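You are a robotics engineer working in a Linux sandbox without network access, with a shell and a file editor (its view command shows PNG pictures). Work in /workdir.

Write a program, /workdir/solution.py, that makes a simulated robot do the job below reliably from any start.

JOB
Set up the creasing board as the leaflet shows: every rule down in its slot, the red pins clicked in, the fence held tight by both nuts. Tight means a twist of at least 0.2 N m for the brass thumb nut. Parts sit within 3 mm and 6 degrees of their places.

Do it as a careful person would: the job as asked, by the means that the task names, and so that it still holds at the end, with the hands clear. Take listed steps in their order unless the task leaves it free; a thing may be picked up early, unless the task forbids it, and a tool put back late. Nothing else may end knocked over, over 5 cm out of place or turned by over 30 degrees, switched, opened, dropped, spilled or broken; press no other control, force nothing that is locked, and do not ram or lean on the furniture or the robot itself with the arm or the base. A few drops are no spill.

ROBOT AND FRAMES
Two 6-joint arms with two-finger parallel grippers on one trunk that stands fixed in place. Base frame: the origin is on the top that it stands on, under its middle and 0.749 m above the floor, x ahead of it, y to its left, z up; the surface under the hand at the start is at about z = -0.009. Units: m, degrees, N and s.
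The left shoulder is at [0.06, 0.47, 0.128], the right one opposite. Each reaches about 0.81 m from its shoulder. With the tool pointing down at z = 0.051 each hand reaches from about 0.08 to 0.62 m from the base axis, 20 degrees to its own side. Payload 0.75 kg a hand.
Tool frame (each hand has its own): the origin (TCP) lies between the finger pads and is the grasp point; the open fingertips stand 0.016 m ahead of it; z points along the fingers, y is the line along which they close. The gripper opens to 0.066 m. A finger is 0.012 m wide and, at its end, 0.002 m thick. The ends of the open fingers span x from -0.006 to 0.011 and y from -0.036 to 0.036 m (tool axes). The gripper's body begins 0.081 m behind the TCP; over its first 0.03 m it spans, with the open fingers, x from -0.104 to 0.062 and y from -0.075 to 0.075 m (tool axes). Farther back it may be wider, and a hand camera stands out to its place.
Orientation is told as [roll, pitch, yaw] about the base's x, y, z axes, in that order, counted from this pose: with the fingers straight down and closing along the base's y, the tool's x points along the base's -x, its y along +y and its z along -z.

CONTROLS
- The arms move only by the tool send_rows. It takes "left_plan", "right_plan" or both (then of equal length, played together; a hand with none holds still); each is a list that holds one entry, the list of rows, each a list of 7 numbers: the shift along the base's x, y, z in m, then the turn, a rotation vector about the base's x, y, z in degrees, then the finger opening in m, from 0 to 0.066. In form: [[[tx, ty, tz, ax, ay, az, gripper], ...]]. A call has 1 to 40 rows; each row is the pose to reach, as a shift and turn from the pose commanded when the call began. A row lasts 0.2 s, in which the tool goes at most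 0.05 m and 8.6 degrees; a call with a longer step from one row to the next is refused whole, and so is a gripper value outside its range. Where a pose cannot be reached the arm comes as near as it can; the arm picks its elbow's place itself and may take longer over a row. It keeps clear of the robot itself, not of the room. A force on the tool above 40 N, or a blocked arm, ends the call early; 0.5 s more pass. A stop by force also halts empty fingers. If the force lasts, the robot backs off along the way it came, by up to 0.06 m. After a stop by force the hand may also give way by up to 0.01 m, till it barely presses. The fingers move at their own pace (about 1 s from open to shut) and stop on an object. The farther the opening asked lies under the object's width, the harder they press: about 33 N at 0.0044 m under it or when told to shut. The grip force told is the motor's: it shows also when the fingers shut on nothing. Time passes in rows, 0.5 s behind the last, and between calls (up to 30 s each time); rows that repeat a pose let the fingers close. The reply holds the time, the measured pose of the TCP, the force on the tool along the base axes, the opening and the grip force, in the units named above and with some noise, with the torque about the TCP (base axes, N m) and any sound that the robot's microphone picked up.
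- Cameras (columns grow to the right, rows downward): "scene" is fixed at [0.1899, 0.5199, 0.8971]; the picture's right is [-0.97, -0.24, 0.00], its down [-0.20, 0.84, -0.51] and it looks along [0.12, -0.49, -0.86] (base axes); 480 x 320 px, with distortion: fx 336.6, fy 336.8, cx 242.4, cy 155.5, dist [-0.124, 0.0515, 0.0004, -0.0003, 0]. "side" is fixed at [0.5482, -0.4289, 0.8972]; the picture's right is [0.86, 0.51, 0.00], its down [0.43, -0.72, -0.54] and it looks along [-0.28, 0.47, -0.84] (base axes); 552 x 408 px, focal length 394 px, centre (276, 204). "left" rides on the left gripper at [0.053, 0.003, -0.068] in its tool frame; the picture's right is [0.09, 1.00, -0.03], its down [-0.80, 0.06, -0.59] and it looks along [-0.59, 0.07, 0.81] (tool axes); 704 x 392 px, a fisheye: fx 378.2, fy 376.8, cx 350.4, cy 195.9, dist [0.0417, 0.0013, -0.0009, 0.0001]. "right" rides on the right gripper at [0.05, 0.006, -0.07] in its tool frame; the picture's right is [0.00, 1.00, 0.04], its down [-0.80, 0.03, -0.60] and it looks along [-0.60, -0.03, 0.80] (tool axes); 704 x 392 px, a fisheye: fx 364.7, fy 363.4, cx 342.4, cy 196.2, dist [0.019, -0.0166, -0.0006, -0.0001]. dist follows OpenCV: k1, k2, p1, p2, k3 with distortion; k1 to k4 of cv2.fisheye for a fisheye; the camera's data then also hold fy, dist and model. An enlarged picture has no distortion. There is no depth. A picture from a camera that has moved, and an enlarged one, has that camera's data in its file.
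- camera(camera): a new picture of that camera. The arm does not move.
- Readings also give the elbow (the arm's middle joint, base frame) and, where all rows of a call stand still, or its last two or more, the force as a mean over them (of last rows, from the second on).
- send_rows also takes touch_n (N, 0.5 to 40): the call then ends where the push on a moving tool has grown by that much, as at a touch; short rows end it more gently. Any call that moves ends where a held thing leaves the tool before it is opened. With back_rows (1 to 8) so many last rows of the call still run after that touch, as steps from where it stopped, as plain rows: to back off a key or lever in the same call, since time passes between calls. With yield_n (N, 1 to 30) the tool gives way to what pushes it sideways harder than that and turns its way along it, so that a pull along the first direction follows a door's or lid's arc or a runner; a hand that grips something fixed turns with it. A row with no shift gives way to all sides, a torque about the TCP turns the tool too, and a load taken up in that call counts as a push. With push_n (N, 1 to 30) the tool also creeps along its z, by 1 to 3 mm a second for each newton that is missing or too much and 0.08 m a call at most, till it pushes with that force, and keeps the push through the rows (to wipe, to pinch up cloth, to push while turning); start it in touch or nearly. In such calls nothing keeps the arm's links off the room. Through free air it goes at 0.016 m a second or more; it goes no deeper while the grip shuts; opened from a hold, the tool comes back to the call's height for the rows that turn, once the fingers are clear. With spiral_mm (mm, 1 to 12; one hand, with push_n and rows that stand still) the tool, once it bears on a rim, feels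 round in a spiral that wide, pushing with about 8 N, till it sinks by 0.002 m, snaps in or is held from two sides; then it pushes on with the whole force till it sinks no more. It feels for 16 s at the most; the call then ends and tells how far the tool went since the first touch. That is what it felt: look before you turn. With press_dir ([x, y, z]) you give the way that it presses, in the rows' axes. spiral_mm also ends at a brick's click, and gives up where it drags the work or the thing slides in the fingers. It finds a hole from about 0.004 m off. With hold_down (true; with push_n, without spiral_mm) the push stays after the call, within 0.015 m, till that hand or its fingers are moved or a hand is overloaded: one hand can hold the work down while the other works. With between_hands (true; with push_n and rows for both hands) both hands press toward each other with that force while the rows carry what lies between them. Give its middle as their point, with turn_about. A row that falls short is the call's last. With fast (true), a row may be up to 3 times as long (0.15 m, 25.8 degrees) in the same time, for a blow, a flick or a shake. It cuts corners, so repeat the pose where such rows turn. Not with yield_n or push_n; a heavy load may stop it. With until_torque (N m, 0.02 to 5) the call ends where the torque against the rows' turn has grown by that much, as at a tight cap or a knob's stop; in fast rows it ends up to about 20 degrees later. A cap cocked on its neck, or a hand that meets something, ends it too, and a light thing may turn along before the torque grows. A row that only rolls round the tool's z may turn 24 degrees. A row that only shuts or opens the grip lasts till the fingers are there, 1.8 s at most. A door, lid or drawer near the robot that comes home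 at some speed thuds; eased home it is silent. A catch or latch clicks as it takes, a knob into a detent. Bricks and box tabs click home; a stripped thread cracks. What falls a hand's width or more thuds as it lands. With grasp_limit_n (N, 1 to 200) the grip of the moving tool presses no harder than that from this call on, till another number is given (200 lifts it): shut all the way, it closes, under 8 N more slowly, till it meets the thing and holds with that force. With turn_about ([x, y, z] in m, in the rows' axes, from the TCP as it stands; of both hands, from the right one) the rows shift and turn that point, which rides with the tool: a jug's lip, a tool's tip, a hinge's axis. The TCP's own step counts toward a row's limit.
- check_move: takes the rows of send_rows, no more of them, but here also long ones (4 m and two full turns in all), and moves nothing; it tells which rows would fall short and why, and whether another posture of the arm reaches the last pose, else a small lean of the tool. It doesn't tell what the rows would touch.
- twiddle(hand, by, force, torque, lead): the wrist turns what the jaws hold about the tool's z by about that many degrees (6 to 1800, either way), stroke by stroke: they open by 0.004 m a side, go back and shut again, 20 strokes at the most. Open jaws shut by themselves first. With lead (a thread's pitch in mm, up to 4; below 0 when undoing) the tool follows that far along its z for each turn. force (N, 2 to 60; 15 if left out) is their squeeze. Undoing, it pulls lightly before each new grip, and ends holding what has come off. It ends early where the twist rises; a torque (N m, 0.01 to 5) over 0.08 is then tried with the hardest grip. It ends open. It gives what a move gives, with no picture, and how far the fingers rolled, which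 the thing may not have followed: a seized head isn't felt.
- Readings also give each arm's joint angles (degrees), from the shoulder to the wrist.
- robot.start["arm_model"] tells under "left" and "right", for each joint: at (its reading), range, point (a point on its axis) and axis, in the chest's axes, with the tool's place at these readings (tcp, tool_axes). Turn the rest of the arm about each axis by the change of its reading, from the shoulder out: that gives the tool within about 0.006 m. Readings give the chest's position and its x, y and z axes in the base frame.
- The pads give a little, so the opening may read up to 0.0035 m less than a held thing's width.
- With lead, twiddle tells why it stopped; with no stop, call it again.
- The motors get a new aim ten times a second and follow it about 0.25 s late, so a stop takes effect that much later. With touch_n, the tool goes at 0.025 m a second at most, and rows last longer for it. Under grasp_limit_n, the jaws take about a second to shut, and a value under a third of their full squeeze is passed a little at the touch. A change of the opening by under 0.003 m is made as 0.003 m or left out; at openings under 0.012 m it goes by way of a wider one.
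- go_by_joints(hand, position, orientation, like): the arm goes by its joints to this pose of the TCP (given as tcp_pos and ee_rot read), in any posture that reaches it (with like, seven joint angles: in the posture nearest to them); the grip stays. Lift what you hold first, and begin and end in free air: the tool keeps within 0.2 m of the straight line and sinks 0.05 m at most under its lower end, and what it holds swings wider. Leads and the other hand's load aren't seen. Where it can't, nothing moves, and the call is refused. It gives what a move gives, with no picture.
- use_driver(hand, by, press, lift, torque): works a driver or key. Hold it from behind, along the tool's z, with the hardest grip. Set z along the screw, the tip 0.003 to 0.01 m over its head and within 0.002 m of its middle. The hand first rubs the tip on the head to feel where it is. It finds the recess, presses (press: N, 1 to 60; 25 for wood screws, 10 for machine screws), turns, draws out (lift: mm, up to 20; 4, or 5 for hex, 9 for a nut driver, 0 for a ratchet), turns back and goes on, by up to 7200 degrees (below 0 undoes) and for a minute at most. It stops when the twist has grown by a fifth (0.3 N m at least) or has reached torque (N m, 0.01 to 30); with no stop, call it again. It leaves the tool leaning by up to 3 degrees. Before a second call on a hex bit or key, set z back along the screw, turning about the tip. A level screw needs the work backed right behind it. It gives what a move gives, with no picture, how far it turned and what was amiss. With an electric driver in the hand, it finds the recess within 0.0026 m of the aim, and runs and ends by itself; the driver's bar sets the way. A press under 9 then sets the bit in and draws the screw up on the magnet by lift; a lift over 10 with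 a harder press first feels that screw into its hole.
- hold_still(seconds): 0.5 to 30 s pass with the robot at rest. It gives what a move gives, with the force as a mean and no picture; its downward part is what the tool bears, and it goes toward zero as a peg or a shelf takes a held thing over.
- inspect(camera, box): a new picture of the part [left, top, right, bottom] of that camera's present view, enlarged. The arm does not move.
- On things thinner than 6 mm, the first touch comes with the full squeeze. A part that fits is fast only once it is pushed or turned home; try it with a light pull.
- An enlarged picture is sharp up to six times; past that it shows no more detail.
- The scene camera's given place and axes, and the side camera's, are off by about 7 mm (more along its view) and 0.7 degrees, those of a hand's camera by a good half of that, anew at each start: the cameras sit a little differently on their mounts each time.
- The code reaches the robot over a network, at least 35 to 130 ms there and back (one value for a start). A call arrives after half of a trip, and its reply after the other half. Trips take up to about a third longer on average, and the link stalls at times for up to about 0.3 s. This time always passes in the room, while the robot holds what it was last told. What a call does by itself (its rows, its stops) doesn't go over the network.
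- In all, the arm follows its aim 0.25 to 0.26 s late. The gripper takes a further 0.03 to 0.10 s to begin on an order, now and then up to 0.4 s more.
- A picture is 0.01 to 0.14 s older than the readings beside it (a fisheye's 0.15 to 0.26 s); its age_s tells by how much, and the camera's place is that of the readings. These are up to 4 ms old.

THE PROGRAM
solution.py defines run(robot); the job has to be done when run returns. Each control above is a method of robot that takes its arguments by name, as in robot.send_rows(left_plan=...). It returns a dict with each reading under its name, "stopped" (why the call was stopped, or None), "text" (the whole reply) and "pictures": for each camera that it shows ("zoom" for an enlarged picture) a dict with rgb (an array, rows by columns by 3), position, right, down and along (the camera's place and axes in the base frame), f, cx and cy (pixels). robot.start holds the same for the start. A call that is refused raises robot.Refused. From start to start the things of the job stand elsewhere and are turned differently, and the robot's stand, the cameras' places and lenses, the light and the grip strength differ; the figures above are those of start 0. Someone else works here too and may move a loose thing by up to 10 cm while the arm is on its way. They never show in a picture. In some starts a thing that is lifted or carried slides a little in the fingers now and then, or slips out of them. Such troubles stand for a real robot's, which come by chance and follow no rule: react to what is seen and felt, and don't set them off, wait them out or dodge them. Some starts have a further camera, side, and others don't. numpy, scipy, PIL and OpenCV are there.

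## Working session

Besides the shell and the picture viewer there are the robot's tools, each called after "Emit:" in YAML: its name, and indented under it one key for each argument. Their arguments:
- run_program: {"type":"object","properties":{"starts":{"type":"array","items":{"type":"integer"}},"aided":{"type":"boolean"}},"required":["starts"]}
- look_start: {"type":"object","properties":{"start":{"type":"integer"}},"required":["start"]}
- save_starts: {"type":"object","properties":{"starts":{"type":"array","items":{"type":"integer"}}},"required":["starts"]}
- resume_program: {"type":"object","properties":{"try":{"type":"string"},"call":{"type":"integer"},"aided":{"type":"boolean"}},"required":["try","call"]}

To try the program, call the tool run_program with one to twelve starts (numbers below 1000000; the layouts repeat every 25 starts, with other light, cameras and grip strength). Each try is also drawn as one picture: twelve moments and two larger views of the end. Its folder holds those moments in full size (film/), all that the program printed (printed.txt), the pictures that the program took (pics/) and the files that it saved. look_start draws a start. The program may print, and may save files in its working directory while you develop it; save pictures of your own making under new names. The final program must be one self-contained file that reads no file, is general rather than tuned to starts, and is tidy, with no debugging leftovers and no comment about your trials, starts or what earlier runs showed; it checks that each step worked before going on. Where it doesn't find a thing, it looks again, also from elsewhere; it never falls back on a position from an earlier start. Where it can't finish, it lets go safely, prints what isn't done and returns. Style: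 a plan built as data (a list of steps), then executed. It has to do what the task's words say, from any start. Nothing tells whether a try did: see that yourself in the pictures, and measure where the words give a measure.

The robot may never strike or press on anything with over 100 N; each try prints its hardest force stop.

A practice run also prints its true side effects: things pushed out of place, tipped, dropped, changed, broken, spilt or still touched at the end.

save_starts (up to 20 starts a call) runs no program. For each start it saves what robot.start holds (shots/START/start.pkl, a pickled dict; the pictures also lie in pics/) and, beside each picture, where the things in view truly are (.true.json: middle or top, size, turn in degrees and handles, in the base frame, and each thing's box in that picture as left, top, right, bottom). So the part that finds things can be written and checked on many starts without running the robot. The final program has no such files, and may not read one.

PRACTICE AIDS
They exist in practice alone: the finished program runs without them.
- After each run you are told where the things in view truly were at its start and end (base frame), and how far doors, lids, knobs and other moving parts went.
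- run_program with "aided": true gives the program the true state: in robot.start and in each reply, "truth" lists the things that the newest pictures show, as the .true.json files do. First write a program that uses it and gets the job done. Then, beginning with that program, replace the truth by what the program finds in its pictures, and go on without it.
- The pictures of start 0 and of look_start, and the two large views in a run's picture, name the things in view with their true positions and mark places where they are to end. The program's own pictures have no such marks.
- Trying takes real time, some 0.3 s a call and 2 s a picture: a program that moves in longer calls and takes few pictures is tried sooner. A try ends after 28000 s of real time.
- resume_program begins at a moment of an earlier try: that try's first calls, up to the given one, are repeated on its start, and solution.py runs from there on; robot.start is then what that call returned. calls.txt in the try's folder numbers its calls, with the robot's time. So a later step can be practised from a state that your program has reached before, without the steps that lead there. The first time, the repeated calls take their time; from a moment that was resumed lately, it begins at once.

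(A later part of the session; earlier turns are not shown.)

```bash
cd /workdir && cat src/60_bench.py src/90_plan.py
```

```text
# --------------------------------------------------------------------------------------- the bench

CRUISE = 0.10
CLUTTER = 0.05
ARM_BASE = 0.168
LEAFLET_SLOPE = 1.9
LEAFLET_ZONE = grid((0.39, -0.6), (0.80, 0.7), 0.005)
SURVEY = [(0.27, 0.17, 0), (0.38, 0.20, 0), (0.24, 0.20, -165), (0.30, 0.36, 0),
          (0.30, 0.04, -80), (0.50, 0.33, 0), (0.12, 0.16, -90), (0.30, 0.40, 130)]
FINGER_POINTS = corners(mm(-10, -30, -20), mm(10, 30, 10))
BODY_POINTS = np.vstack([corners(mm(x, -y, -150), mm(x, y, z)) for x, y, z in (
    (75, 22, -58), (55, 45, -70), (25, 75, -81), (-25, 75, -81), (-65, 45, -81), (-104, 25, -81), (-130, 25, -110))])


@dataclass(eq=False)
class Place:
    """Where a part sits in the board's frame.

    On its way down the part first meets the board at entry above that, and it stops at catch above
    that until it is clicked in or screwed down.
    """
    kind: Kind
    pose: np.ndarray
    entry: float = 0.0
    catch: float = 0.0


RULE_PLACES = [Place(RULES[length], slot, 0.012) for length, slot in SLOTS]
HOLDER_PLACES = [Place(RULES[length], lifted(slot, 0.003)) for length, slot in HOLDER_SLOTS]
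PIN_PLACES = [Place(PIN, shift(hole + 0.010 * Z), 0.010, 0.0055) for hole in PIN_HOLES]
FENCE_PLACE = Place(FENCE, shift(np.mean(STUDS, 0) + 0.009 * Z), STUD_HEIGHT)
NUT_PLACES = [Place(NUT, shift(stud + 0.025 * Z), STUD_HEIGHT - 0.018, 0.006) for stud in STUDS]


class NoView(Trouble):
    """There is no room for the hand to look at a place."""


class Bench:
    """What is known of the bench, with the means to move about over it and to look at it."""

    def __init__(self, robot):
        self.robot = robot
        self.arms = [Arm(robot, side) for side in ("left", "right")]
        self.board = Block("board", BOARD_HALF, SLOTS, board_edges)
        self.holder = Block("rule holder", HOLDER_HALF, HOLDER_SLOTS, holder_edges)
        self.holder_home = None
        self.table = 0.0
        self.leaflet_foot = np.ones(LEAFLET_ZONE.shape[1])
        self.stock, self.filled, self.fastened = list(HOLDER_PLACES), [], []
        self.lead, self.tried = None, []
        self.setbacks, self.troubled = 0, False

    def begin_part(self):
        self.lead, self.tried = None, []
        for arm in self.arms:
            arm.sounds = ""

    def survey(self):
        """Calibrates the arms, and finds the board, the leaflet and the rule holder."""
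        for arm in self.arms[::-1]:
            arm.park()
        self.board.pose = calibrate(self.arms)
        self.table = self.board.pose[2, 3] - BOARD_HEIGHT
        pictures = []
        for arm, y in zip(self.arms[::-1], (-0.12, 0.26)):
            self.travel(arm, hand([0.30, y, 0.26], 0, -18))
            pictures.append(arm.look())
            red, green, blue = self.bench_colour(pictures[-1])
            arm.balance[1] *= 1 + (BENCH_GREEN - excess(green, (red + blue) / 2)) / 48
        self.map_leaflet(pictures)
        self.locate(self.holder)
        self.orient_holder()
        note(balance=[a.balance for a in self.arms], holder_home=self.holder_home, holder=self.holder.pose)
        return True

    def bench_colour(self, picture):
        colours, seen = picture.read(cv2.blur(picture.rgb, (5, 5)), picture.project(grid((0.2, -0.5), (0.5, 0.6), 0.005) + self.table * Z))
        colours = colours[seen]
        greenness = excess(colours[:, 1], colours[:, 0])
        return np.median(colours[greenness > np.percentile(greenness, 60)], 0)

    def orient_holder(self):
        """The holder's outline does not tell which way round it is; the long rule in its first slot does."""
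        place = HOLDER_PLACES[0]
        for pose in (self.holder.pose, self.holder.pose @ turn(Z, 180)):
            slot = pose @ place.pose
            if fit_crest(self.stereo(slot, place.kind.radius), place.kind, slot) is not None:
                self.holder_home = self.holder.pose = pose
                return
        raise Trouble("the rule holder shows no long rule")

    def map_leaflet(self, pictures):
        """Finds, for each y, the x at which the foot of a standing leaflet begins."""
        paper, bare = np.zeros((2, *LEAFLET_ZONE.shape[:2]), bool)
        for picture in pictures:
            ground = chroma(*self.bench_colour(picture))[0, 0]
            found, seen = picture.read(picture.channel(chroma), picture.project(LEAFLET_ZONE + self.table * Z))
            loss = ground[0] - found[..., 0]
            bare |= seen & (loss < 2.5)
            paper |= seen & (loss > 2.5) & (found[..., 1] < ground[1] + 20)
        paper = ndimage.binary_opening(paper & ~bare, np.ones((2, 5)))
        ahead = ndimage.uniform_filter(paper * 1.0, (21, 3), origin=(-10, 0))
        foot = np.where(paper & (ahead > 0.5), LEAFLET_ZONE[..., 0], 1.0).min(0)
        self.leaflet_foot = ndimage.minimum_filter(ndimage.grey_opening(foot, 37), 9)
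        note(foot=self.leaflet_foot, stiction=[a.stiction for a in self.arms])

    def other(self, arm):
        return self.arms[arm is self.arms[0]]

    def beyond_leaflet(self, points):
        return points[..., 0] - np.interp(points[..., 1], LEAFLET_ZONE[0, :, 1], self.leaflet_foot)

    def room(self, arm, pose):
        """How far the hand at this pose keeps from the leaflet, the robot itself and what lies about."""
        load = arm.load.kind.at(arm.load.pose) if arm.load else []
        points = apply(pose, np.vstack([BODY_POINTS, FINGER_POINTS, *load]))
        heights = points[:, 2] - self.table
        trunk = norm((points[:, :2] * [1, arm.mirror]).clip(0), axis=1) - np.where(heights < 0.115, 0.062, 0.04)
        leaflet = (heights - LEAFLET_SLOPE * self.beyond_leaflet(points)) / np.hypot(1, LEAFLET_SLOPE)
        base = norm((apply(pose, [-0.045 * Z, -0.09 * Z]) - arm.chain.shoulder)[:, :2], axis=1) - ARM_BASE
        return min(trunk.min(), leaflet.min(), heights[:len(BODY_POINTS)].min() - CLUTTER + 0.02,
                   base.min() + 1.2 * max(0, pose[2, 3] - 0.06))

    def travel(self, arm, goal, alone=True):
        """Takes the hand to the goal over everything on the bench and round the leaflet and the trunk."""
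        if alone:
            self.park(self.other(arm))
        start, end = arm.joints, arm.joints_for(goal)
        here, there = arm.pose[:3, 3], goal[:3, 3]
        legs = int(max(norm((there - here)[:2]) / 0.1, abs(end - start).max() / 25) + 0.85)
        refuge = np.array([0.24, 0.18 * arm.mirror, max(here[2], there[2], 0.2)])
        way = []
        for share in np.linspace(0, 1, legs + 1) if legs else ():
            pose = arm.tool_at(start + share * (end - start))
            pose[:3, 3] = np.maximum(here + share * (there - here), [-1, -1, self.table + CRUISE])
            for _ in range(30):
                if arm.reaches(pose, -4) and self.room(arm, pose) > 0.02:
                    way.append(pose)
                    break
                pose[:3, 3] += 0.006 * unit(refuge - pose[:3, 3])
        arm.move(*way, goal)

    def park(self, arm):
        if not arm.parked:
            self.travel(arm, hand(PARKING * [1, arm.mirror, 1], -20 * arm.mirror, 5), alone=False)
            arm.park()

    def vantage(self, arm, target, distance, sidestep=0 * X):
        """A pose from which, and from a sidestep to either side of which, the camera sees the target.

        After a setback it looks from another side.
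        """
        bearing, liked = heading(target - arm.chain.shoulder), (0, 90, -90)[self.setbacks % 3]
        options = [(abs(lean) + abs(yaw - liked) / 6, hand(target, bearing + yaw, lean) @ shift([-0.025, 0, -distance]))
                   for yaw in range(-150, 151, 30) for lean in (0, -8, 8, -16, 16, -24, 24, -32, 32, -40)]
        for _, pose in sorted(options, key=first):
            ends = [shift(side * sidestep) @ pose for side in (-1, 1)]
            if all(arm.reaches(end, 2) and self.room(arm, end) > 0.025 for end in ends):
                return pose
        raise NoView(f"the {arm.side} camera cannot get a view")

    def nearest_arm(self, point):
        """The arm to look at a point with; one that is already out is preferred."""
        return min(self.arms, key=lambda arm: max(norm(point - arm.chain.shoulder), 0.62) + 0.01 * arm.parked)

    def look_from(self, arm, pose, target=None, size=None):
        if not arm.load and arm.opening < OPEN:
            arm.grip(OPEN)
        self.travel(arm, pose)
        return arm.look(target, size)

    def stereo(self, pose, radius):
        """Two pictures of what lies within the radius of a pose, from either side of its x axis."""
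        point, sidestep = pose[:3, 3], 0.045 * turn(Z, heading(pose[:3, 0]))[:3, 1]
        arm = self.nearest_arm(point)
        middle = self.vantage(arm, point, 0.09 + radius, sidestep)
        return [self.look_from(arm, shift(side * sidestep) @ middle, point, 0.04 + 1.4 * radius) for side in (-1, 1)]

    def wide_views(self, arm):
        """Pictures of the whole bench, one at a time, beginning with this arm's side."""
        for arm in (arm, self.other(arm)):
            for x, y, yaw in SURVEY:
                pose = hand([x, y * arm.mirror, 0.26], yaw * arm.mirror, 5)
                if arm.reaches(pose) and self.room(arm, pose) > 0.025:
                    yield self.look_from(arm, pose)

    def fit_block(self, block, picture, guess, leeway, reaches):
        if block is self.board:
            solids = [solid for place in self.filled for solid in place.kind.at(guess @ place.pose)]
        else:
            solids = [self.board.top()]
        return fit_edges([picture.without(solids)], woodiness, block.edges, guess, leeway, reaches)

    def track(self, block, picture):
        """Brings a block's pose up to date from a picture; false if it is no longer about there."""
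        fit = self.fit_block(block, picture, block.pose, spread(3, 0.3, 0.05, 1), (12, 7, 4, 2.5))
        dbg('track', block.name, fit.matched, fit.support, six(difference(fit.pose, block.pose)))
        if fit.support < 0.7 or fit.matched < 15:
            return False
        block.pose = flat(fit.pose[:3, 3], heading(fit.pose[:3, 0]))
        note(**{block.name.split()[-1]: block.pose})
        return True

    def rediscover(self, block, picture):
        height = self.table + (BOARD_HEIGHT if block is self.board else HOLDER_HEIGHT)
        guess = match_wooden(picture.without([] if block is self.board else [self.board.top()]), height, block.half, block.slots)
        if block.pose is not None and guess[:3, 0] @ block.pose[:3, 0] < 0:
            guess = guess @ turn(Z, 180)
        fit = self.fit_block(block, picture, guess, spread(10, 0.3, 0.05, 4), (18, 12, 8, 5, 3, 2.5))
        dbg('rediscover', block.name, fit.matched, fit.support, fit.pose[:3, 3] * 1000, heading(fit.pose[:3, 0]))
        if fit.support < 0.65 or fit.matched < 35:
            return False
        block.pose = flat(fit.pose[:3, 3], heading(fit.pose[:3, 0]))
        return True

    def locate(self, block, arm=None):
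        """Looks where the block is now: first where it was, then all over the bench."""
        wide_views, radius = self.wide_views(arm or self.arms[0]), norm(block.half)
        for _ in range(4):
            if block.pose is not None:
                middle = block.pose[:3, 3]
                viewer = arm or self.nearest_arm(middle)
                picture = self.look_from(viewer, self.vantage(viewer, middle, 1.1 * radius), middle, radius + 0.04)
                if self.track(block, picture):
                    return
                if self.rediscover(block, picture):
                    continue
            if not any(self.rediscover(block, picture) for picture in wide_views):
                break
        raise Trouble(f"the {block.name} is not to be found")

    def height_over(self, place, pose):
        """How far a part at this pose stands over its seat; infinite if it is not at the place at all."""
        seat, points = self.board.pose @ place.pose, np.vstack(place.kind.solids)
        local = max((inv(seat) @ pose @ symmetry for symmetry in place.kind.symmetries), key=np.trace)
        gaps = apply(local, points) - points
        return gaps[:, 2].max() if norm(gaps[:, :2], axis=1).max() < 0.006 else np.inf

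    def remember(self, pose):
        """Keeps where the part in work was last, counted from the board, which may get shifted."""
        self.lead = inv(self.board.pose) @ pose


# ----------------------------------------------------------------------------------- finding parts

def at_rest(bench, kind, pose):
    """Takes the small errors out of the pose of a part that lies or stands on a level surface."""
    axes = np.vstack([np.eye(3), -np.eye(3)] + [symmetry[:3, 1] for symmetry in kind.symmetries])
    up = max(axes @ pose[:3, :3].T, key=lambda axis: axis[2])
    level = twist(np.r_[0, 0, 0, np.degrees(np.cross(up, Z))]) @ pose
    level[:3, 3] = pose[:3, 3]
    if abs(np.vstack(kind.at(level)) - np.vstack(kind.at(pose))).max() > 0.002:
        return pose
    gap = kind.gap_below(level, bench.table)
    return lifted(level, -gap) if -0.003 < gap < 0.002 else level


def is_installed(bench, kind, eye, ray):
    """Whether a line of sight meets a part of this kind that is in its place already."""
    return any(norm(np.cross((bench.board.pose @ place.pose)[:3, 3] - eye, ray)) < 0.012
               for place in bench.filled if place.kind is kind)


def base_distance(bench, pose):
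    return min(norm((pose[:3, 3] - arm.chain.shoulder)[:2]) for arm in bench.arms)


def leads(bench, picture, kind):
    """The rough poses at which a wide picture shows something of the part's colour and size."""
    def on_bench(pixel):
        ray = picture.ray(pixel)
        return picture.eye + ray * (bench.table + 0.012 - picture.eye[2]) / min(ray[2], -0.01)

    mask = np.uint8((picture.channel(kind.shade) > 1.2 * kind.least_shade) & (picture.hidden == 0))
    outlines, _ = cv2.findContours(cv2.morphologyEx(mask, cv2.MORPH_OPEN, np.ones((3, 3))), cv2.RETR_EXTERNAL, cv2.CHAIN_APPROX_NONE)
    found = []
    for outline in outlines:
        along, middle = cv2.fitLine(outline, cv2.DIST_L2, 0, 0.01, 0.01).reshape(2, 2)
        ray, point = picture.ray(middle), on_bench(middle)
        pose = flat(point, heading(on_bench(middle + along) - point))
        within_reach = 0.13 < base_distance(bench, pose) < 0.75 and bench.beyond_leaflet(point) < 0.03
        if ray[2] > -0.5 or not within_reach or is_installed(bench, kind, picture.eye, ray):
            continue
        expected = np.count_nonzero(picture.silhouette(np.vstack(kind.at(pose @ kind.rests[0]))))
        misfit = abs(np.log((cv2.contourArea(outline) + len(outline) / 2) / (expected + 1)))
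        if misfit < 0.9:
            found.append((misfit, pose))
    dbg('leads', kind.name, [(round(float(m), 2), p[:3, 3] * 1000) for m, p in found])
    return [pose for _, pose in sorted(found, key=first)]


def slots(block, places, kind):
    return [block.pose @ place.pose for place in places if place.kind is kind]


def free_slots(bench, kind):
    return slots(bench.board, [place for place in RULE_PLACES if place not in bench.filled], kind)


def identify(bench, kind, lead):
    """Looks closely at a lead, and gives the pose of the loose part there with the pictures, or None."""
    point = lead[:3, 3]
    if kind.period < 180:
        lead = flat(point, heading(point - bench.nearest_arm(point).chain.shoulder))
    try:
        pictures = bench.stereo(lead, kind.radius)
    except NoView:
        return None
    for slot in free_slots(bench, kind) + slots(bench.holder, HOLDER_PLACES, kind):
        pose = fit_crest(pictures, kind, slot) if norm(slot[:3, 3] - point) < 0.025 else None
        if pose is not None:
            return pose, []
    pose = pose_from_stereo(pictures, kind, point, bench.table)
    if pose is None or is_installed(bench, kind, pose[:3, 3], Z):
        return None
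    bench.remember(pose)
    return at_rest(bench, kind, pose), pictures


def whereabouts(bench, kind):
    """The leads to follow for a loose part: where it was last, in the holder, and all over the bench."""
    arm, stock = bench.arms[1], []
    if bench.lead is not None:
        bench.locate(bench.board)
        lead, bench.lead = bench.board.pose @ bench.lead, None
        yield lead
        arm = bench.nearest_arm(lead[:3, 3])
    if kind in RULES.values():
        bench.locate(bench.holder)
        stock = sorted(slots(bench.holder, bench.stock, kind), key=lambda slot: base_distance(bench, slot))
        if len(stock) >= len(free_slots(bench, kind)):
            yield from stock
        yield from slots(bench.holder, [place for place in HOLDER_PLACES if place not in bench.stock], kind)
        yield from free_slots(bench, kind)
    refuted = []
    for picture in bench.wide_views(arm):
        for lead in leads(bench, picture, kind):
            if sum(norm(lead[:3, 3] - point) < 0.02 for point in refuted) < 2:
                yield lead
                refuted.append(lead[:3, 3])
    yield from stock


def find(bench, kind):
    """The pose of a part of this kind that is not yet done with, and pictures of its surroundings."""
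    for lead in whereabouts(bench, kind):
        sighting = identify(bench, kind, lead)
        if sighting:
            return sighting
    raise Trouble(f"no loose {kind.name} is to be seen")
# ---------------------------------------------------------------------------------------- the plan

ROUNDS = 16
SEATED = 0.0025


@dataclass
class Step:
    """A step of the leaflet: the places to fill and, if it takes more than setting down, how."""
    name: str
    places: list
    fasten: object = None


PLAN = [
    Step("the long rules down in their slots", RULE_PLACES[:2]),
    Step("the medium rules down in their slots", RULE_PLACES[2:4]),
    Step("the short rules down in their slots", RULE_PLACES[4:]),
    Step("the red pins clicked in", PIN_PLACES, click_in),
    Step("the fence on its studs", [FENCE_PLACE]),
    Step("both thumb nuts tight", NUT_PLACES, screw_tight),
]


def advance(bench, step, place):
    """Looks where the part is and does the next thing with it. True once it is seen to be home and fast."""
    if not any(arm.load for arm in bench.arms):
        pose, pictures = find(bench, place.kind)
        height = bench.height_over(place, pose)
        dbg('height', place.kind.name, height * 1000)
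        if height < SEATED and (step.fasten is None or place in bench.fastened):
            return True
        if step.fasten and height < place.catch + SEATED:
            step.fasten(bench, place, pose)
            bench.fastened.append(place)
            return False
        pick(bench, place, pose, pictures)
    deliver(bench, next(arm for arm in bench.arms if arm.load))
    return False


def persist(bench, action, *arguments):
    """Repeats an action until it reports that it is through, freeing the hands after each trouble."""
    bench.setbacks = 0
    for _ in range(ROUNDS):
        try:
            if bench.troubled:
                recover(bench)
            bench.troubled = False
            if action(bench, *arguments):
                return True
        except (Trouble, bench.robot.Refused) as trouble:
            dbg('TROUBLE', trouble)
            print(f"Setback: {trouble}")
            bench.setbacks, bench.troubled = bench.setbacks + 1, True
    return False


def carry_out(bench, step):
    """Fills a step's places, the one farthest from the holder first, so that the nearer serve as stopovers."""
    def nearness(place):
        return -norm(difference(bench.board.pose @ place.pose, bench.holder.pose)[:3])

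    for place in sorted(step.places, key=nearness):
        dbg('STEP', place.kind.name)
        bench.begin_part()
        if not persist(bench, advance, step, place):
            return False
        bench.filled.append(place)
        note(filled=[(RULE_PLACES + PIN_PLACES + [FENCE_PLACE] + NUT_PLACES).index(p) for p in bench.filled])
    return True


def clear_hands(bench):
    for arm in bench.arms:
        if arm.load:
            put_down(bench, arm)
        bench.park(arm)
    return True


def run(robot):
    bench, undone = Bench(robot), list(PLAN)
    if persist(bench, Bench.survey):
        while undone and carry_out(bench, undone[0]):
            undone.pop(0)
    persist(bench, clear_hands)
    print("Not done: " + "; ".join(step.name for step in undone) if undone else "The creasing board is set up.")
```

```bash
cd /workdir && cat src/30_arm.py src/45_parts.py
```

```text
# -------------------------------------------------------------------------------------------- arms

OPEN = 0.066
PAD = mm(3, 0, 10.5)
SAG = np.array([0.0, -1.1, -0.45, 0.0, 0.0, 0.0])
STICTION = np.array([0.09, 0.56, 0.17, 0.06, 0.12, 0.12])
PARKING = np.array([0.27, 0.40, 0.28])
STEERING = 0.5
TOUCH = 7.0
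ROW_SHIFT = 0.034
ROW_TURN = 6.5


class Stopped(Trouble):
    """The robot ended a move early."""


def hand(position, yaw, lean=0.0, roll=0.0):
    """A tool pose with the fingers down and the camera looking towards yaw; lean tips its view down."""
    return flat(position, yaw) @ turn(Y, lean) @ turn(X, roll) @ DOWN


def finger_solids(opening):
    blade = np.vstack([corners(mm(-1.6, -0.1, 15.6), mm(8.3, 1.9, 15.6)), corners(mm(-25.4, 6.6, -50), mm(21.5, 30.6, -50))])
    carriage = corners(mm(-25, 8, -62), mm(19, 48, -40))
    return [(solid + opening / 2 * Y) * [1, side, 1] for solid in (blade, carriage) for side in (-1, 1)]


def finger_edges(opening):
    edges = np.vstack([segment(mm(-0.5, -0.1, 15.48), mm(7.2, -0.05, 15.58), Z, 8),
                       segment(mm(-2.03, 0.02, 14.24), mm(-12.68, 3.02, -15), -Y, 20),
                       segment(mm(8.55, 2.46, 14.12), mm(14.43, 15.23, -15), Y, 20)])
    edges[:, 1] += opening / 2
    return np.vstack([edges, edges * np.tile([1, -1, 1], 3)])


class Arm:
    """One arm. All poses are true ones: the calibrated errors lie between them and the readings."""

    def __init__(self, robot, side):
        start = robot.start
        self.robot, self.side = robot, side
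        self.chain = Chain(np.add(start["chest position"], start["arm_model"][side]["point"][1]))
        self.mirror = np.sign(self.chain.shoulder[1])
        self.lens = start["pictures"][side]
        self.errors = np.zeros(18)
        self.finger_margin = 35
        self.balance = np.ones(3)
        self.opening = OPEN
        self.sag, self.stiction = SAG, STICTION
        self.load = None
        self.parked = False
        self.sounds = ""
        self.read(start)
        self.aim = self.joints + self.sag
        self.mount = inv(self.chain.forward(self.joints)) @ camera_pose(self.lens)

    def read(self, reply):
        roll, pitch, yaw = reply[f"{self.side}_ee_rot"]
        self.joints = self.chain.inverse(hand(reply[f"{self.side}_tcp_pos"], yaw, pitch, roll))
        self.width = reply[f"{self.side}_grip_width"]
        self.force = np.array(reply[f"{self.side}_ft_force"])
        self.torque = np.array(reply[f"{self.side}_ft_torque"])
        self.sounds += reply.get("heard") or ""

    def stand(self, errors):
        return shift(self.chain.shoulder) @ twist(errors[:6]) @ shift(-self.chain.shoulder)

    def tool_at(self, joints, errors=None):
        errors = self.errors if errors is None else errors
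        return self.stand(errors) @ self.chain.forward(joints + errors[6:12])

    def bracket(self, errors=None):
        """The camera's pose in the tool frame."""
        return self.mount @ twist((self.errors if errors is None else errors)[12:])

    @property
    def pose(self):
        return self.tool_at(self.joints)

    def joints_for(self, pose):
        return self.chain.inverse(inv(self.stand(self.errors)) @ pose) - self.errors[6:12]

    def margin(self, pose):
        """How near, in degrees, a joint comes to its limit at this pose."""
        joints = self.joints_for(pose)
        return min(*(joints - JOINT_LOW), *(JOINT_HIGH - joints))

    def reaches(self, pose, margin=0.0):
        return self.margin(pose) > margin

    def jump(self, position, yaw, lean):
        """Goes by the joints to a pose as it is read, after which the commanded pose is known exactly."""
        aim = self.chain.inverse(hand(position, yaw, lean))
        like = np.insert(aim * [-self.mirror, 1, 1, -self.mirror, 1, -self.mirror], 2, 0.0)
        self.read(self.robot.go_by_joints(hand=self.side, position=[float(v) for v in position],
                                          orientation=[0.0, float(lean), float(yaw)], like=like.tolist()))
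        self.aim, self.sag = aim, SAG

    def send(self, aims, **options):
        """Commands a row for each set of joint angles."""
        self.parked = False
        poses = [self.chain.forward(self.aim)]
        for before, aim in zip([self.aim] + aims, aims):
            step = difference(self.chain.forward(aim), poses[-1])
            count = int(max(norm(step[:3]) / 0.045, norm(step[3:]) / 8.2)) + 1
            poses += [self.chain.forward(before + (aim - before) * (n + 1) / count) for n in range(count)]
        for begin in range(0, len(poses) - 1, 40):
            rows = [[*difference(pose, poses[begin]).tolist(), float(self.opening)] for pose in poses[begin + 1:begin + 41]]
            reply = self.robot.send_rows(**{f"{self.side}_plan": [rows]}, **options)
            self.read(reply)
            if reply["stopped"] or "out of reach" in reply["text"]:
                self.aim = self.joints
                raise Stopped(f"the {self.side} arm: {reply['stopped'] or 'out of reach'}")
        self.aim = aims[-1]

    def line(self, start, goal, pace):
        """Joint angles along a straight way of the TCP; the wrist unwinds as the joints' ranges ask."""
        end = self.joints_for(goal)
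        origin = self.tool_at(start)[:3, 3]
        turns = [self.tool_at(start + (end - start) * share) for share in np.linspace(0, 1, 5)]
        swing = 4 * max(norm(difference(b, a)[3:]) for a, b in zip(turns, turns[1:]))
        count = int(max(norm(goal[:3, 3] - origin) / pace, swing / ROW_TURN)) + 1
        way = []
        for share in np.arange(1, count + 1) / count:
            pose = self.tool_at(start + (end - start) * share)
            pose[:3, 3] = origin + (goal[:3, 3] - origin) * share
            way.append(self.joints_for(pose) if self.reaches(pose, -3) else start + (end - start) * share)
        return way

    def move(self, *goals, pace=ROW_SHIFT, free=True, **options):
        """Goes straight from pose to pose, aiming each joint ahead by its sag and its stiction."""
        if not all(self.reaches(goal, -5) for goal in goals):
            raise Trouble(f"a pose is out of the {self.side} arm's reach")
        way = [self.joints]
        for goal in goals:
            way += self.line(way[-1], goal, pace)
        band = self.stiction
        lead, aims = np.clip(self.aim - self.joints - self.sag, -band, band), []
        for before, joints in zip(way, way[1:]):
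            lead = np.clip(lead + 8 * band * (joints - before), -band, band)
            aims.append(joints + self.sag + lead)
        self.send(aims + aims[-1:], **options)
        if free:
            lag = self.aim - self.joints
            self.sag = np.where(abs(lead) >= band, lag - lead, np.clip(self.sag, lag - band, lag + band))

    def measure_stiction(self):
        """Swings all joints to and fro, and sees by how much they trail their aims."""
        middle, lags = self.aim, []
        for sign in (1, -1, 1, -1):
            self.send([middle + sign * swing for swing in (0.0, 1.0, 2.0, 2.5)])
            lags.append(sign * (self.aim - self.joints))
        self.stiction = np.clip(np.mean(lags, 0), STICTION / 2, 3 * STICTION)
        dbg('stiction', self.side, np.mean(lags, 0))

    def nudge(self, motion):
        """Adds a small shift and turn to the pose that is commanded."""
        self.send([self.aim + np.linalg.solve(self.chain.jacobian(self.joints + self.errors[6:12]), motion)])

    def creep(self, goal, way=-Z, push=TOUCH, stride=0.003):
        """Goes on along the way to the goal in short steps, each of which steers back onto the line.

        It ends early where the tool is held up and pushes that hard, and tells how far is left.
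        """
        owed = 0.0
        trail = []  #dev
        for _ in range(60):
            miss = difference(goal, self.pose)
            left = miss[:3] @ way
            trail.append(np.r_[six(miss), self.force, owed * 1000])  #dev
            if left < 0.0007 or (owed > 0.0015 and -self.force @ way > push):
                break
            step = min(stride, left)
            self.nudge(STEERING * miss + np.r_[(step - STEERING * left) * way, 0, 0, 0])
            owed = max(0.0, 0.6 * owed + step - left + difference(goal, self.pose)[:3] @ way)
        note(trail=np.array(trail), goal=goal, side=self.side)
        dbg('   creep', len(trail), six(miss), 'owed', owed * 1000, self.force)
        return left

    def lower(self, goal, clear):
        """Creeps down to the goal, briskly while it is clear above it by so much, and tells how far is left."""
        left = self.creep(lifted(goal, clear), push=15, stride=0.006)
        return clear + left if left > 0.003 else self.creep(goal)

    def relax(self):
        self.move(self.pose, free=False)

    def grip(self, opening):
        self.opening = opening
        self.send([self.aim] * 2)

    def look(self, target=None, size=None):
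        """A picture of the wide view beside the fingers, or of so many metres round a target."""
        middle, half = np.array([0.0, -0.35]), 0.95
        if target is not None:
            local = apply(inv(self.pose @ self.bracket()), target)
            depth = max(local[2], 0.02)
            middle = np.clip(local[:2] / depth, -0.5, 0.5)
            half = min(size / depth + abs(local[:2] / depth - middle).max(), 1.1)
            middle[0] = np.clip(middle[0], half - 1.1, 1.1 - half)
        (left, row), (right, other_row) = (self.fisheye(middle + [side * half, 0]) for side in (-1, 1))
        row = (row + other_row) / 2
        time.sleep(0.3)
        reply = self.robot.inspect(camera=self.side, box=[float(v) for v in (left, row - 8, right, row + 8)])
        data = reply["pictures"]["zoom"]
        joints = self.chain.inverse(camera_pose(data) @ inv(self.mount))
        picture = Picture(data, self.balance, self.tool_at(joints) @ self.bracket(), joints)
        return picture.without([apply(self.tool_at(joints), solid) for solid in finger_solids(self.width)], self.finger_margin)

    def fisheye(self, slope):
        lens, angle = self.lens, np.arctan(norm(slope))
        radius = angle * (1 + sum(k * angle ** (2 * n + 2) for n, k in enumerate(lens["dist"])))
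        return radius * unit(slope) * [lens["f"], lens["fy"]] + [lens["cx"], lens["cy"]]

    def park(self):
        self.jump(PARKING * [1, self.mirror, 1], -20 * self.mirror, 5)
        self.parked = True
# --------------------------------------------------------------------------------- the loose parts

UPRIGHT, ON_SIDE, ON_HEAD = np.eye(4), turn(X, 90), turn(X, 180)
SURFACES = mm(0, 16, 18, 36)


def polygon(radius, z, sides=20, x=0):
    """The corners of a level, regular polygon with a side towards y; measures in millimetres."""
    angles = (np.arange(sides) + 0.5) * 2 * np.pi / sides
    return MM * np.c_[x + radius * np.sin(angles), radius * np.cos(angles), np.full(sides, z)]


def rectangle(half_x, half_y, z):
    return np.array([mm(x * half_x, y * half_y, z) for x, y in ((1, 1), (-1, 1), (-1, -1), (1, -1))])


def loop_edges(loop):
    return np.vstack([segment(start, end, unit(loop.mean(0) - (start + end) / 2), int(np.sqrt(norm(end - start) / 0.0007)))
                      for start, end in zip(loop, np.roll(loop, -1, 0))])


@dataclass(eq=False)
class Hold:
    """A way to hold a part: the tool's pose in the part's frame, and how awkward that is.

    Only a hold from above can set a part upright. Any other lists its takes: the holds by which
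    the other hand can take the part over.
    """
    tool: np.ndarray
    width: float
    cost: float
    takes: tuple


def holds(pads, width, leans, cost=0.0, takes=()):
    """The holds that have the middle of the finger pads at this pose and lean about the closing line."""
    return [Hold(pads @ turn(Y, lean) @ shift(-PAD), width * MM, cost, takes) for lean in leans]


@dataclass(eq=False)
class Kind:
    """A kind of part. Its frame stands upright in the middle of its bulk, as the part is to end."""
    name: str
    solids: list
    rims: list
    shade: object
    least_shade: float
    period: int
    flips: list
    rests: list
    holds: list

    def __post_init__(self):
        self.radius = norm(np.vstack(self.solids), axis=1).max()
        self.half = np.vstack(self.solids).max(0)
        self.symmetries = [turn(Z, yaw) @ flip for flip in self.flips for yaw in range(0, 360, self.period)]

    def at(self, pose):
        return [apply(pose, solid) for solid in self.solids]

    def gap_below(self, pose, table):
        """How far the part's foot is over the nearest of the heights at which things rest."""
        return min(apply(pose, np.vstack(self.rims))[:, 2].min() - table - SURFACES, key=abs)

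    def edges(self, eye):
        """The silhouette, and the rims of the end face that is turned to the eye."""
        ahead = unit(-eye)
        axes = np.linalg.svd(ahead[None])[2][1:]

        def flatten(points):
            return np.float32(1000 * (points - eye) @ axes.T / ((points - eye) @ ahead)[:, None])

        loops = [solid[cv2.convexHull(flatten(solid), returnPoints=False)[:, 0]] for solid in self.solids]
        edges = np.vstack([loop_edges(loop) for loop in loops])
        inside = [[cv2.pointPolygonTest(hull, point, True) for point in flatten(edges[:, :3])] for hull in map(flatten, loops)]
        rims = [loop_edges(rim) for rim in self.rims if (eye[2] - rim[0, 2]) * np.sign(rim[0, 2]) > 0.2 * norm(eye)]
        return np.vstack([edges[np.max(inside, 0) < 0.1]] + rims)

    def mask(self, picture, pose):
        return np.any([picture.silhouette(solid) for solid in self.at(pose)], 0) & (picture.hidden == 0)


LEANS = (0, -8, 8, -15, 15, -22, 22, -30, 30)
SLIGHT_LEANS = (0, -10, 10)
HANDS_APART = 24


def bar_holds(length, width, height, top_grip, side_grip, offsets):
    """The holds of a bar that stands or lies on its side; the grips are the pads' heights over its middle."""
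    ways = [way for x in offsets for way in holds(hand(mm(x, 0, top_grip), 0), width, LEANS, abs(x))]
    for x in np.unique(np.minimum([HANDS_APART, 38, 54], length / 2 - 5)):
        takes = [take for yaw in (0, 180) for take in holds(hand(mm(min(x - HANDS_APART, 0), 0, top_grip), yaw), width, LEANS)]
        for yaw in (0, 180):
            ways += holds(ON_SIDE @ hand(mm(x, 0, side_grip), yaw), height, SLIGHT_LEANS, x / 4, takes)
    return ways


def knob_holds(width, top_grip, side_grip, bottom_grip):
    """The holds of a round part that stands, lies or is upside down; the grips are places along its axis."""
    def from_above(yaw):
        return holds(turn(Z, yaw) @ hand(top_grip, 0), width, LEANS)

    def from_side(yaw):
        pads, takes = flat(side_grip, yaw) @ turn(Y, 90), from_above(yaw - 90) + from_above(yaw + 90)
        return [way for roll in (0, 180) for way in holds(pads @ hand(0 * X, roll), width, SLIGHT_LEANS, takes=takes)]

    from_below = holds(shift(bottom_grip), width, SLIGHT_LEANS, takes=from_side(-90) + from_side(90))
    return from_above(0) + from_side(0) + from_below


def rule_kind(name, length):
    rims = [rectangle(length / 2 / MM, 1, z) for z in (12, -12)]
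    ways = bar_holds(length / MM, 2, 24, 6.5, 2, [0])
    rests = [ON_SIDE, turn(Y, heading([length, 0.02])) @ ON_SIDE, turn(X, 55)]
    return Kind(name, [np.vstack(rims)], rims, greyness, 15, 180, [UPRIGHT, ON_HEAD], rests, ways)


def pin_kind():
    rims = [polygon(6.9, 9.3), polygon(7, -10)]
    head = np.vstack(rims + [polygon(6.2, 10)])
    shank = np.vstack([polygon(3, -10, 12), polygon(3, -17.5, 12), polygon(1.8, -20, 12)])
    ways = knob_holds(14, mm(0, 0, 3.5), mm(0, 0, -5), mm(0, 0, -6))
    return Kind("red pin", [head, shank], rims, redness, 20, 15, [UPRIGHT], [UPRIGHT, ON_SIDE], ways)


def nut_kind():
    disc, boss = [polygon(13.5, z, 12) for z in (7, -3)], [polygon(6.5, z) for z in (-3, -7)]
    rims = disc + boss[1:] + [polygon(3.35, z, 12) for z in (7, -7)]
    ways = knob_holds(26, mm(-3, 0, 1.5), mm(0, 0, 1), mm(0, 0, 1.5))
    return Kind("thumb nut", [np.vstack(disc), np.vstack(boss)], rims, brassiness, 30, 30, [UPRIGHT], [UPRIGHT, ON_HEAD, ON_SIDE], ways)


def fence_kind():
    rims = [rectangle(100, 12, z) for z in (9, -9)] + [polygon(4.4, z, 12, x) for x in (-60, 60) for z in (9, -9)]
    ways = bar_holds(200, 24, 18, 1, 3, (0, -20, 20, -40, 40))
    rests = [turn(Y, slope) @ rest for slope in (0, 8) for rest in (UPRIGHT, ON_SIDE)]
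    return Kind("fence", [np.vstack(rims[:2])], rims, blueness, 17, 180, [UPRIGHT, ON_HEAD], rests, ways)


RULES = {LONG: rule_kind("long rule", LONG), MEDIUM: rule_kind("medium rule", MEDIUM), SHORT: rule_kind("short rule", SHORT)}
PIN, NUT, FENCE = pin_kind(), nut_kind(), fence_kind()


def fit_part(pictures, model, guess, leeway):
    """Fits a part near a guess and, if that fits poorly, also farther from it."""
    def attempt(leeway):
        return fit_edges(pictures, any_colour, model, guess, leeway, (5, 4, 4), likeliest(pictures, model, guess, leeway))

    near = attempt(leeway)
    far = attempt(3.5 * leeway) if near.support < 0.7 else near
    return far if far.support > near.support + 0.1 else near


def blob_at(picture, kind, point):
    """The mask of the patch of the part's colour that lies nearest to a point, or None."""
    shade = picture.channel(kind.shade) * (picture.hidden == 0)
    scale = picture.focal / norm(point - picture.eye)
    shade = cv2.GaussianBlur(shade, (0, 0), 0.0003 * scale)
    near = picture.silhouette(point + polygon(kind.radius / MM + 8, 0)) > 0
    if near.sum() < 50:
        return None
    low, high = np.percentile(shade[near], [25, 96])
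    mask = np.uint8(shade > max((max(low, 0) + high) / 2, 0.8 * kind.least_shade))
    brush = cv2.getStructuringElement(cv2.MORPH_ELLIPSE, (int(0.004 * scale) | 1,) * 2)
    count, labels = cv2.connectedComponents(cv2.morphologyEx(mask, cv2.MORPH_OPEN, brush))
    share = np.bincount(labels[near], minlength=count)[1:]
    return labels == 1 + share.argmax() if share.size and share.max() > (0.007 * scale) ** 2 else None


def middle_of(pictures, masks):
    """The point at which the lines of sight through the masks' middles come nearest."""
    rays = [picture.ray(np.argwhere(mask).mean(0)[::-1]) for picture, mask in zip(pictures, masks)]
    across = [np.eye(3) - np.outer(ray, ray) for ray in rays]
    return np.linalg.solve(sum(across), sum(plane @ picture.eye for plane, picture in zip(across, pictures)))


def pose_from_stereo(pictures, kind, point, table):
    """The pose of the coloured part that two pictures show near a point, or None."""
    blobs = [blob_at(picture, kind, point) for picture in pictures]
    if any(blob is None for blob in blobs):
        return None

    def overlap(pose):
        masks = [kind.mask(picture, pose) for picture in pictures]
        return np.mean([np.count_nonzero(mask & blob) / np.count_nonzero(mask | blob) for mask, blob in zip(masks, blobs)])

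    def score(fit):
        return overlap(fit.pose) + fit.support - 0.2 * (-0.007 < kind.gap_below(fit.pose, table) < -0.0022)

    middle, fits = middle_of(pictures, blobs), []
    for rest in kind.rests:
        period = kind.period if abs(rest[2, 2]) > 0.999 else 360
        guess = max((flat(middle, yaw) @ rest for yaw in range(0, period, 6)), key=overlap)
        for _ in range(4):
            masks = [kind.mask(picture, guess) for picture in pictures]
            if all(mask.any() for mask in masks):
                guess = shift(middle - middle_of(pictures, masks)) @ guess
        swing = np.degrees(0.003 / kind.radius)
        leeway = np.r_[MM + 0.04 * kind.half, np.minimum(swing, [3, 3, 9])]
        fits.append(fit_part(pictures, kind.edges, guess, leeway))
    scores = [score(fit) - 0.05 * rank for rank, fit in enumerate(fits)]
    best = fits[np.argmax(scores)]
    dbg('stereo', kind.name, np.array(scores), best.support, best.pose[:3, 3] * 1000, 'tilt', tilt(best.pose))
    return best.pose if overlap(best.pose) > 0.68 and max(scores) > 1.15 else None


def fit_crest(pictures, kind, pose):
    """The pose of the rule that stands, perhaps askew, in a slot, or None. Its top edge shows grey on the wood."""
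    half, _, top = kind.half
    images = [cv2.GaussianBlur(picture.channel(steeliness), (0, 0), 1.2) for picture in pictures]

    def ridge(x, y, low_end, high_end):
        z = top + (low_end + high_end + (high_end - low_end) * x / half) / 2
        lines = np.stack(np.broadcast_arrays(x, y, z), -1).reshape(-1, len(x), 3)
        ridges = []
        for picture, image in zip(pictures, images):
            values, seen = zip(*(picture.read(image, picture.project(apply(pose, lines + mm(0, side, 0)))) for side in (0, -4, 4)))
            ridges.append((values[0] - np.maximum(values[1], values[2])) * np.all(seen, 0))
        return (np.min(ridges, 0) + 0.2 * np.mean(ridges, 0)).clip(0)

    heights = np.arange(-3, 15, 0.75) * MM
    lines = np.array(list(itertools.product(np.arange(-3, 3.1, 0.4) * MM, heights, heights)))
    line = lines[ridge(np.linspace(-0.85, 0.85, 24) * half, *lines.T[..., None]).mean(1).argmax()]
    x = np.arange(-half - 0.005, half + 0.005, 0.0002)
    profile = ridge(x, *line)[0]
    level = np.percentile(profile[abs(x) < half], 35)
    slides = np.arange(-4, 4.01, 0.1) * MM
    covered = np.clip((half - abs(x - slides[:, None])) / 0.0015, -1, 1)
    slide = slides[(covered @ (profile.clip(0, level) - level / 2)).argmax()]
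    ends = np.where(line[1:] > 0.004, line[1:] + MM, 0)
    dbg('crest', kind.name, level, slide * 1000, line * 1000) if level > 3 else 0  #dev
    if level < 6.5:
        return None
    return pose @ shift([slide, 0, top + ends.mean()]) @ turn(Y, heading([2 * half, ends[0] - ends[1]])) @ shift(-top * Z)
```

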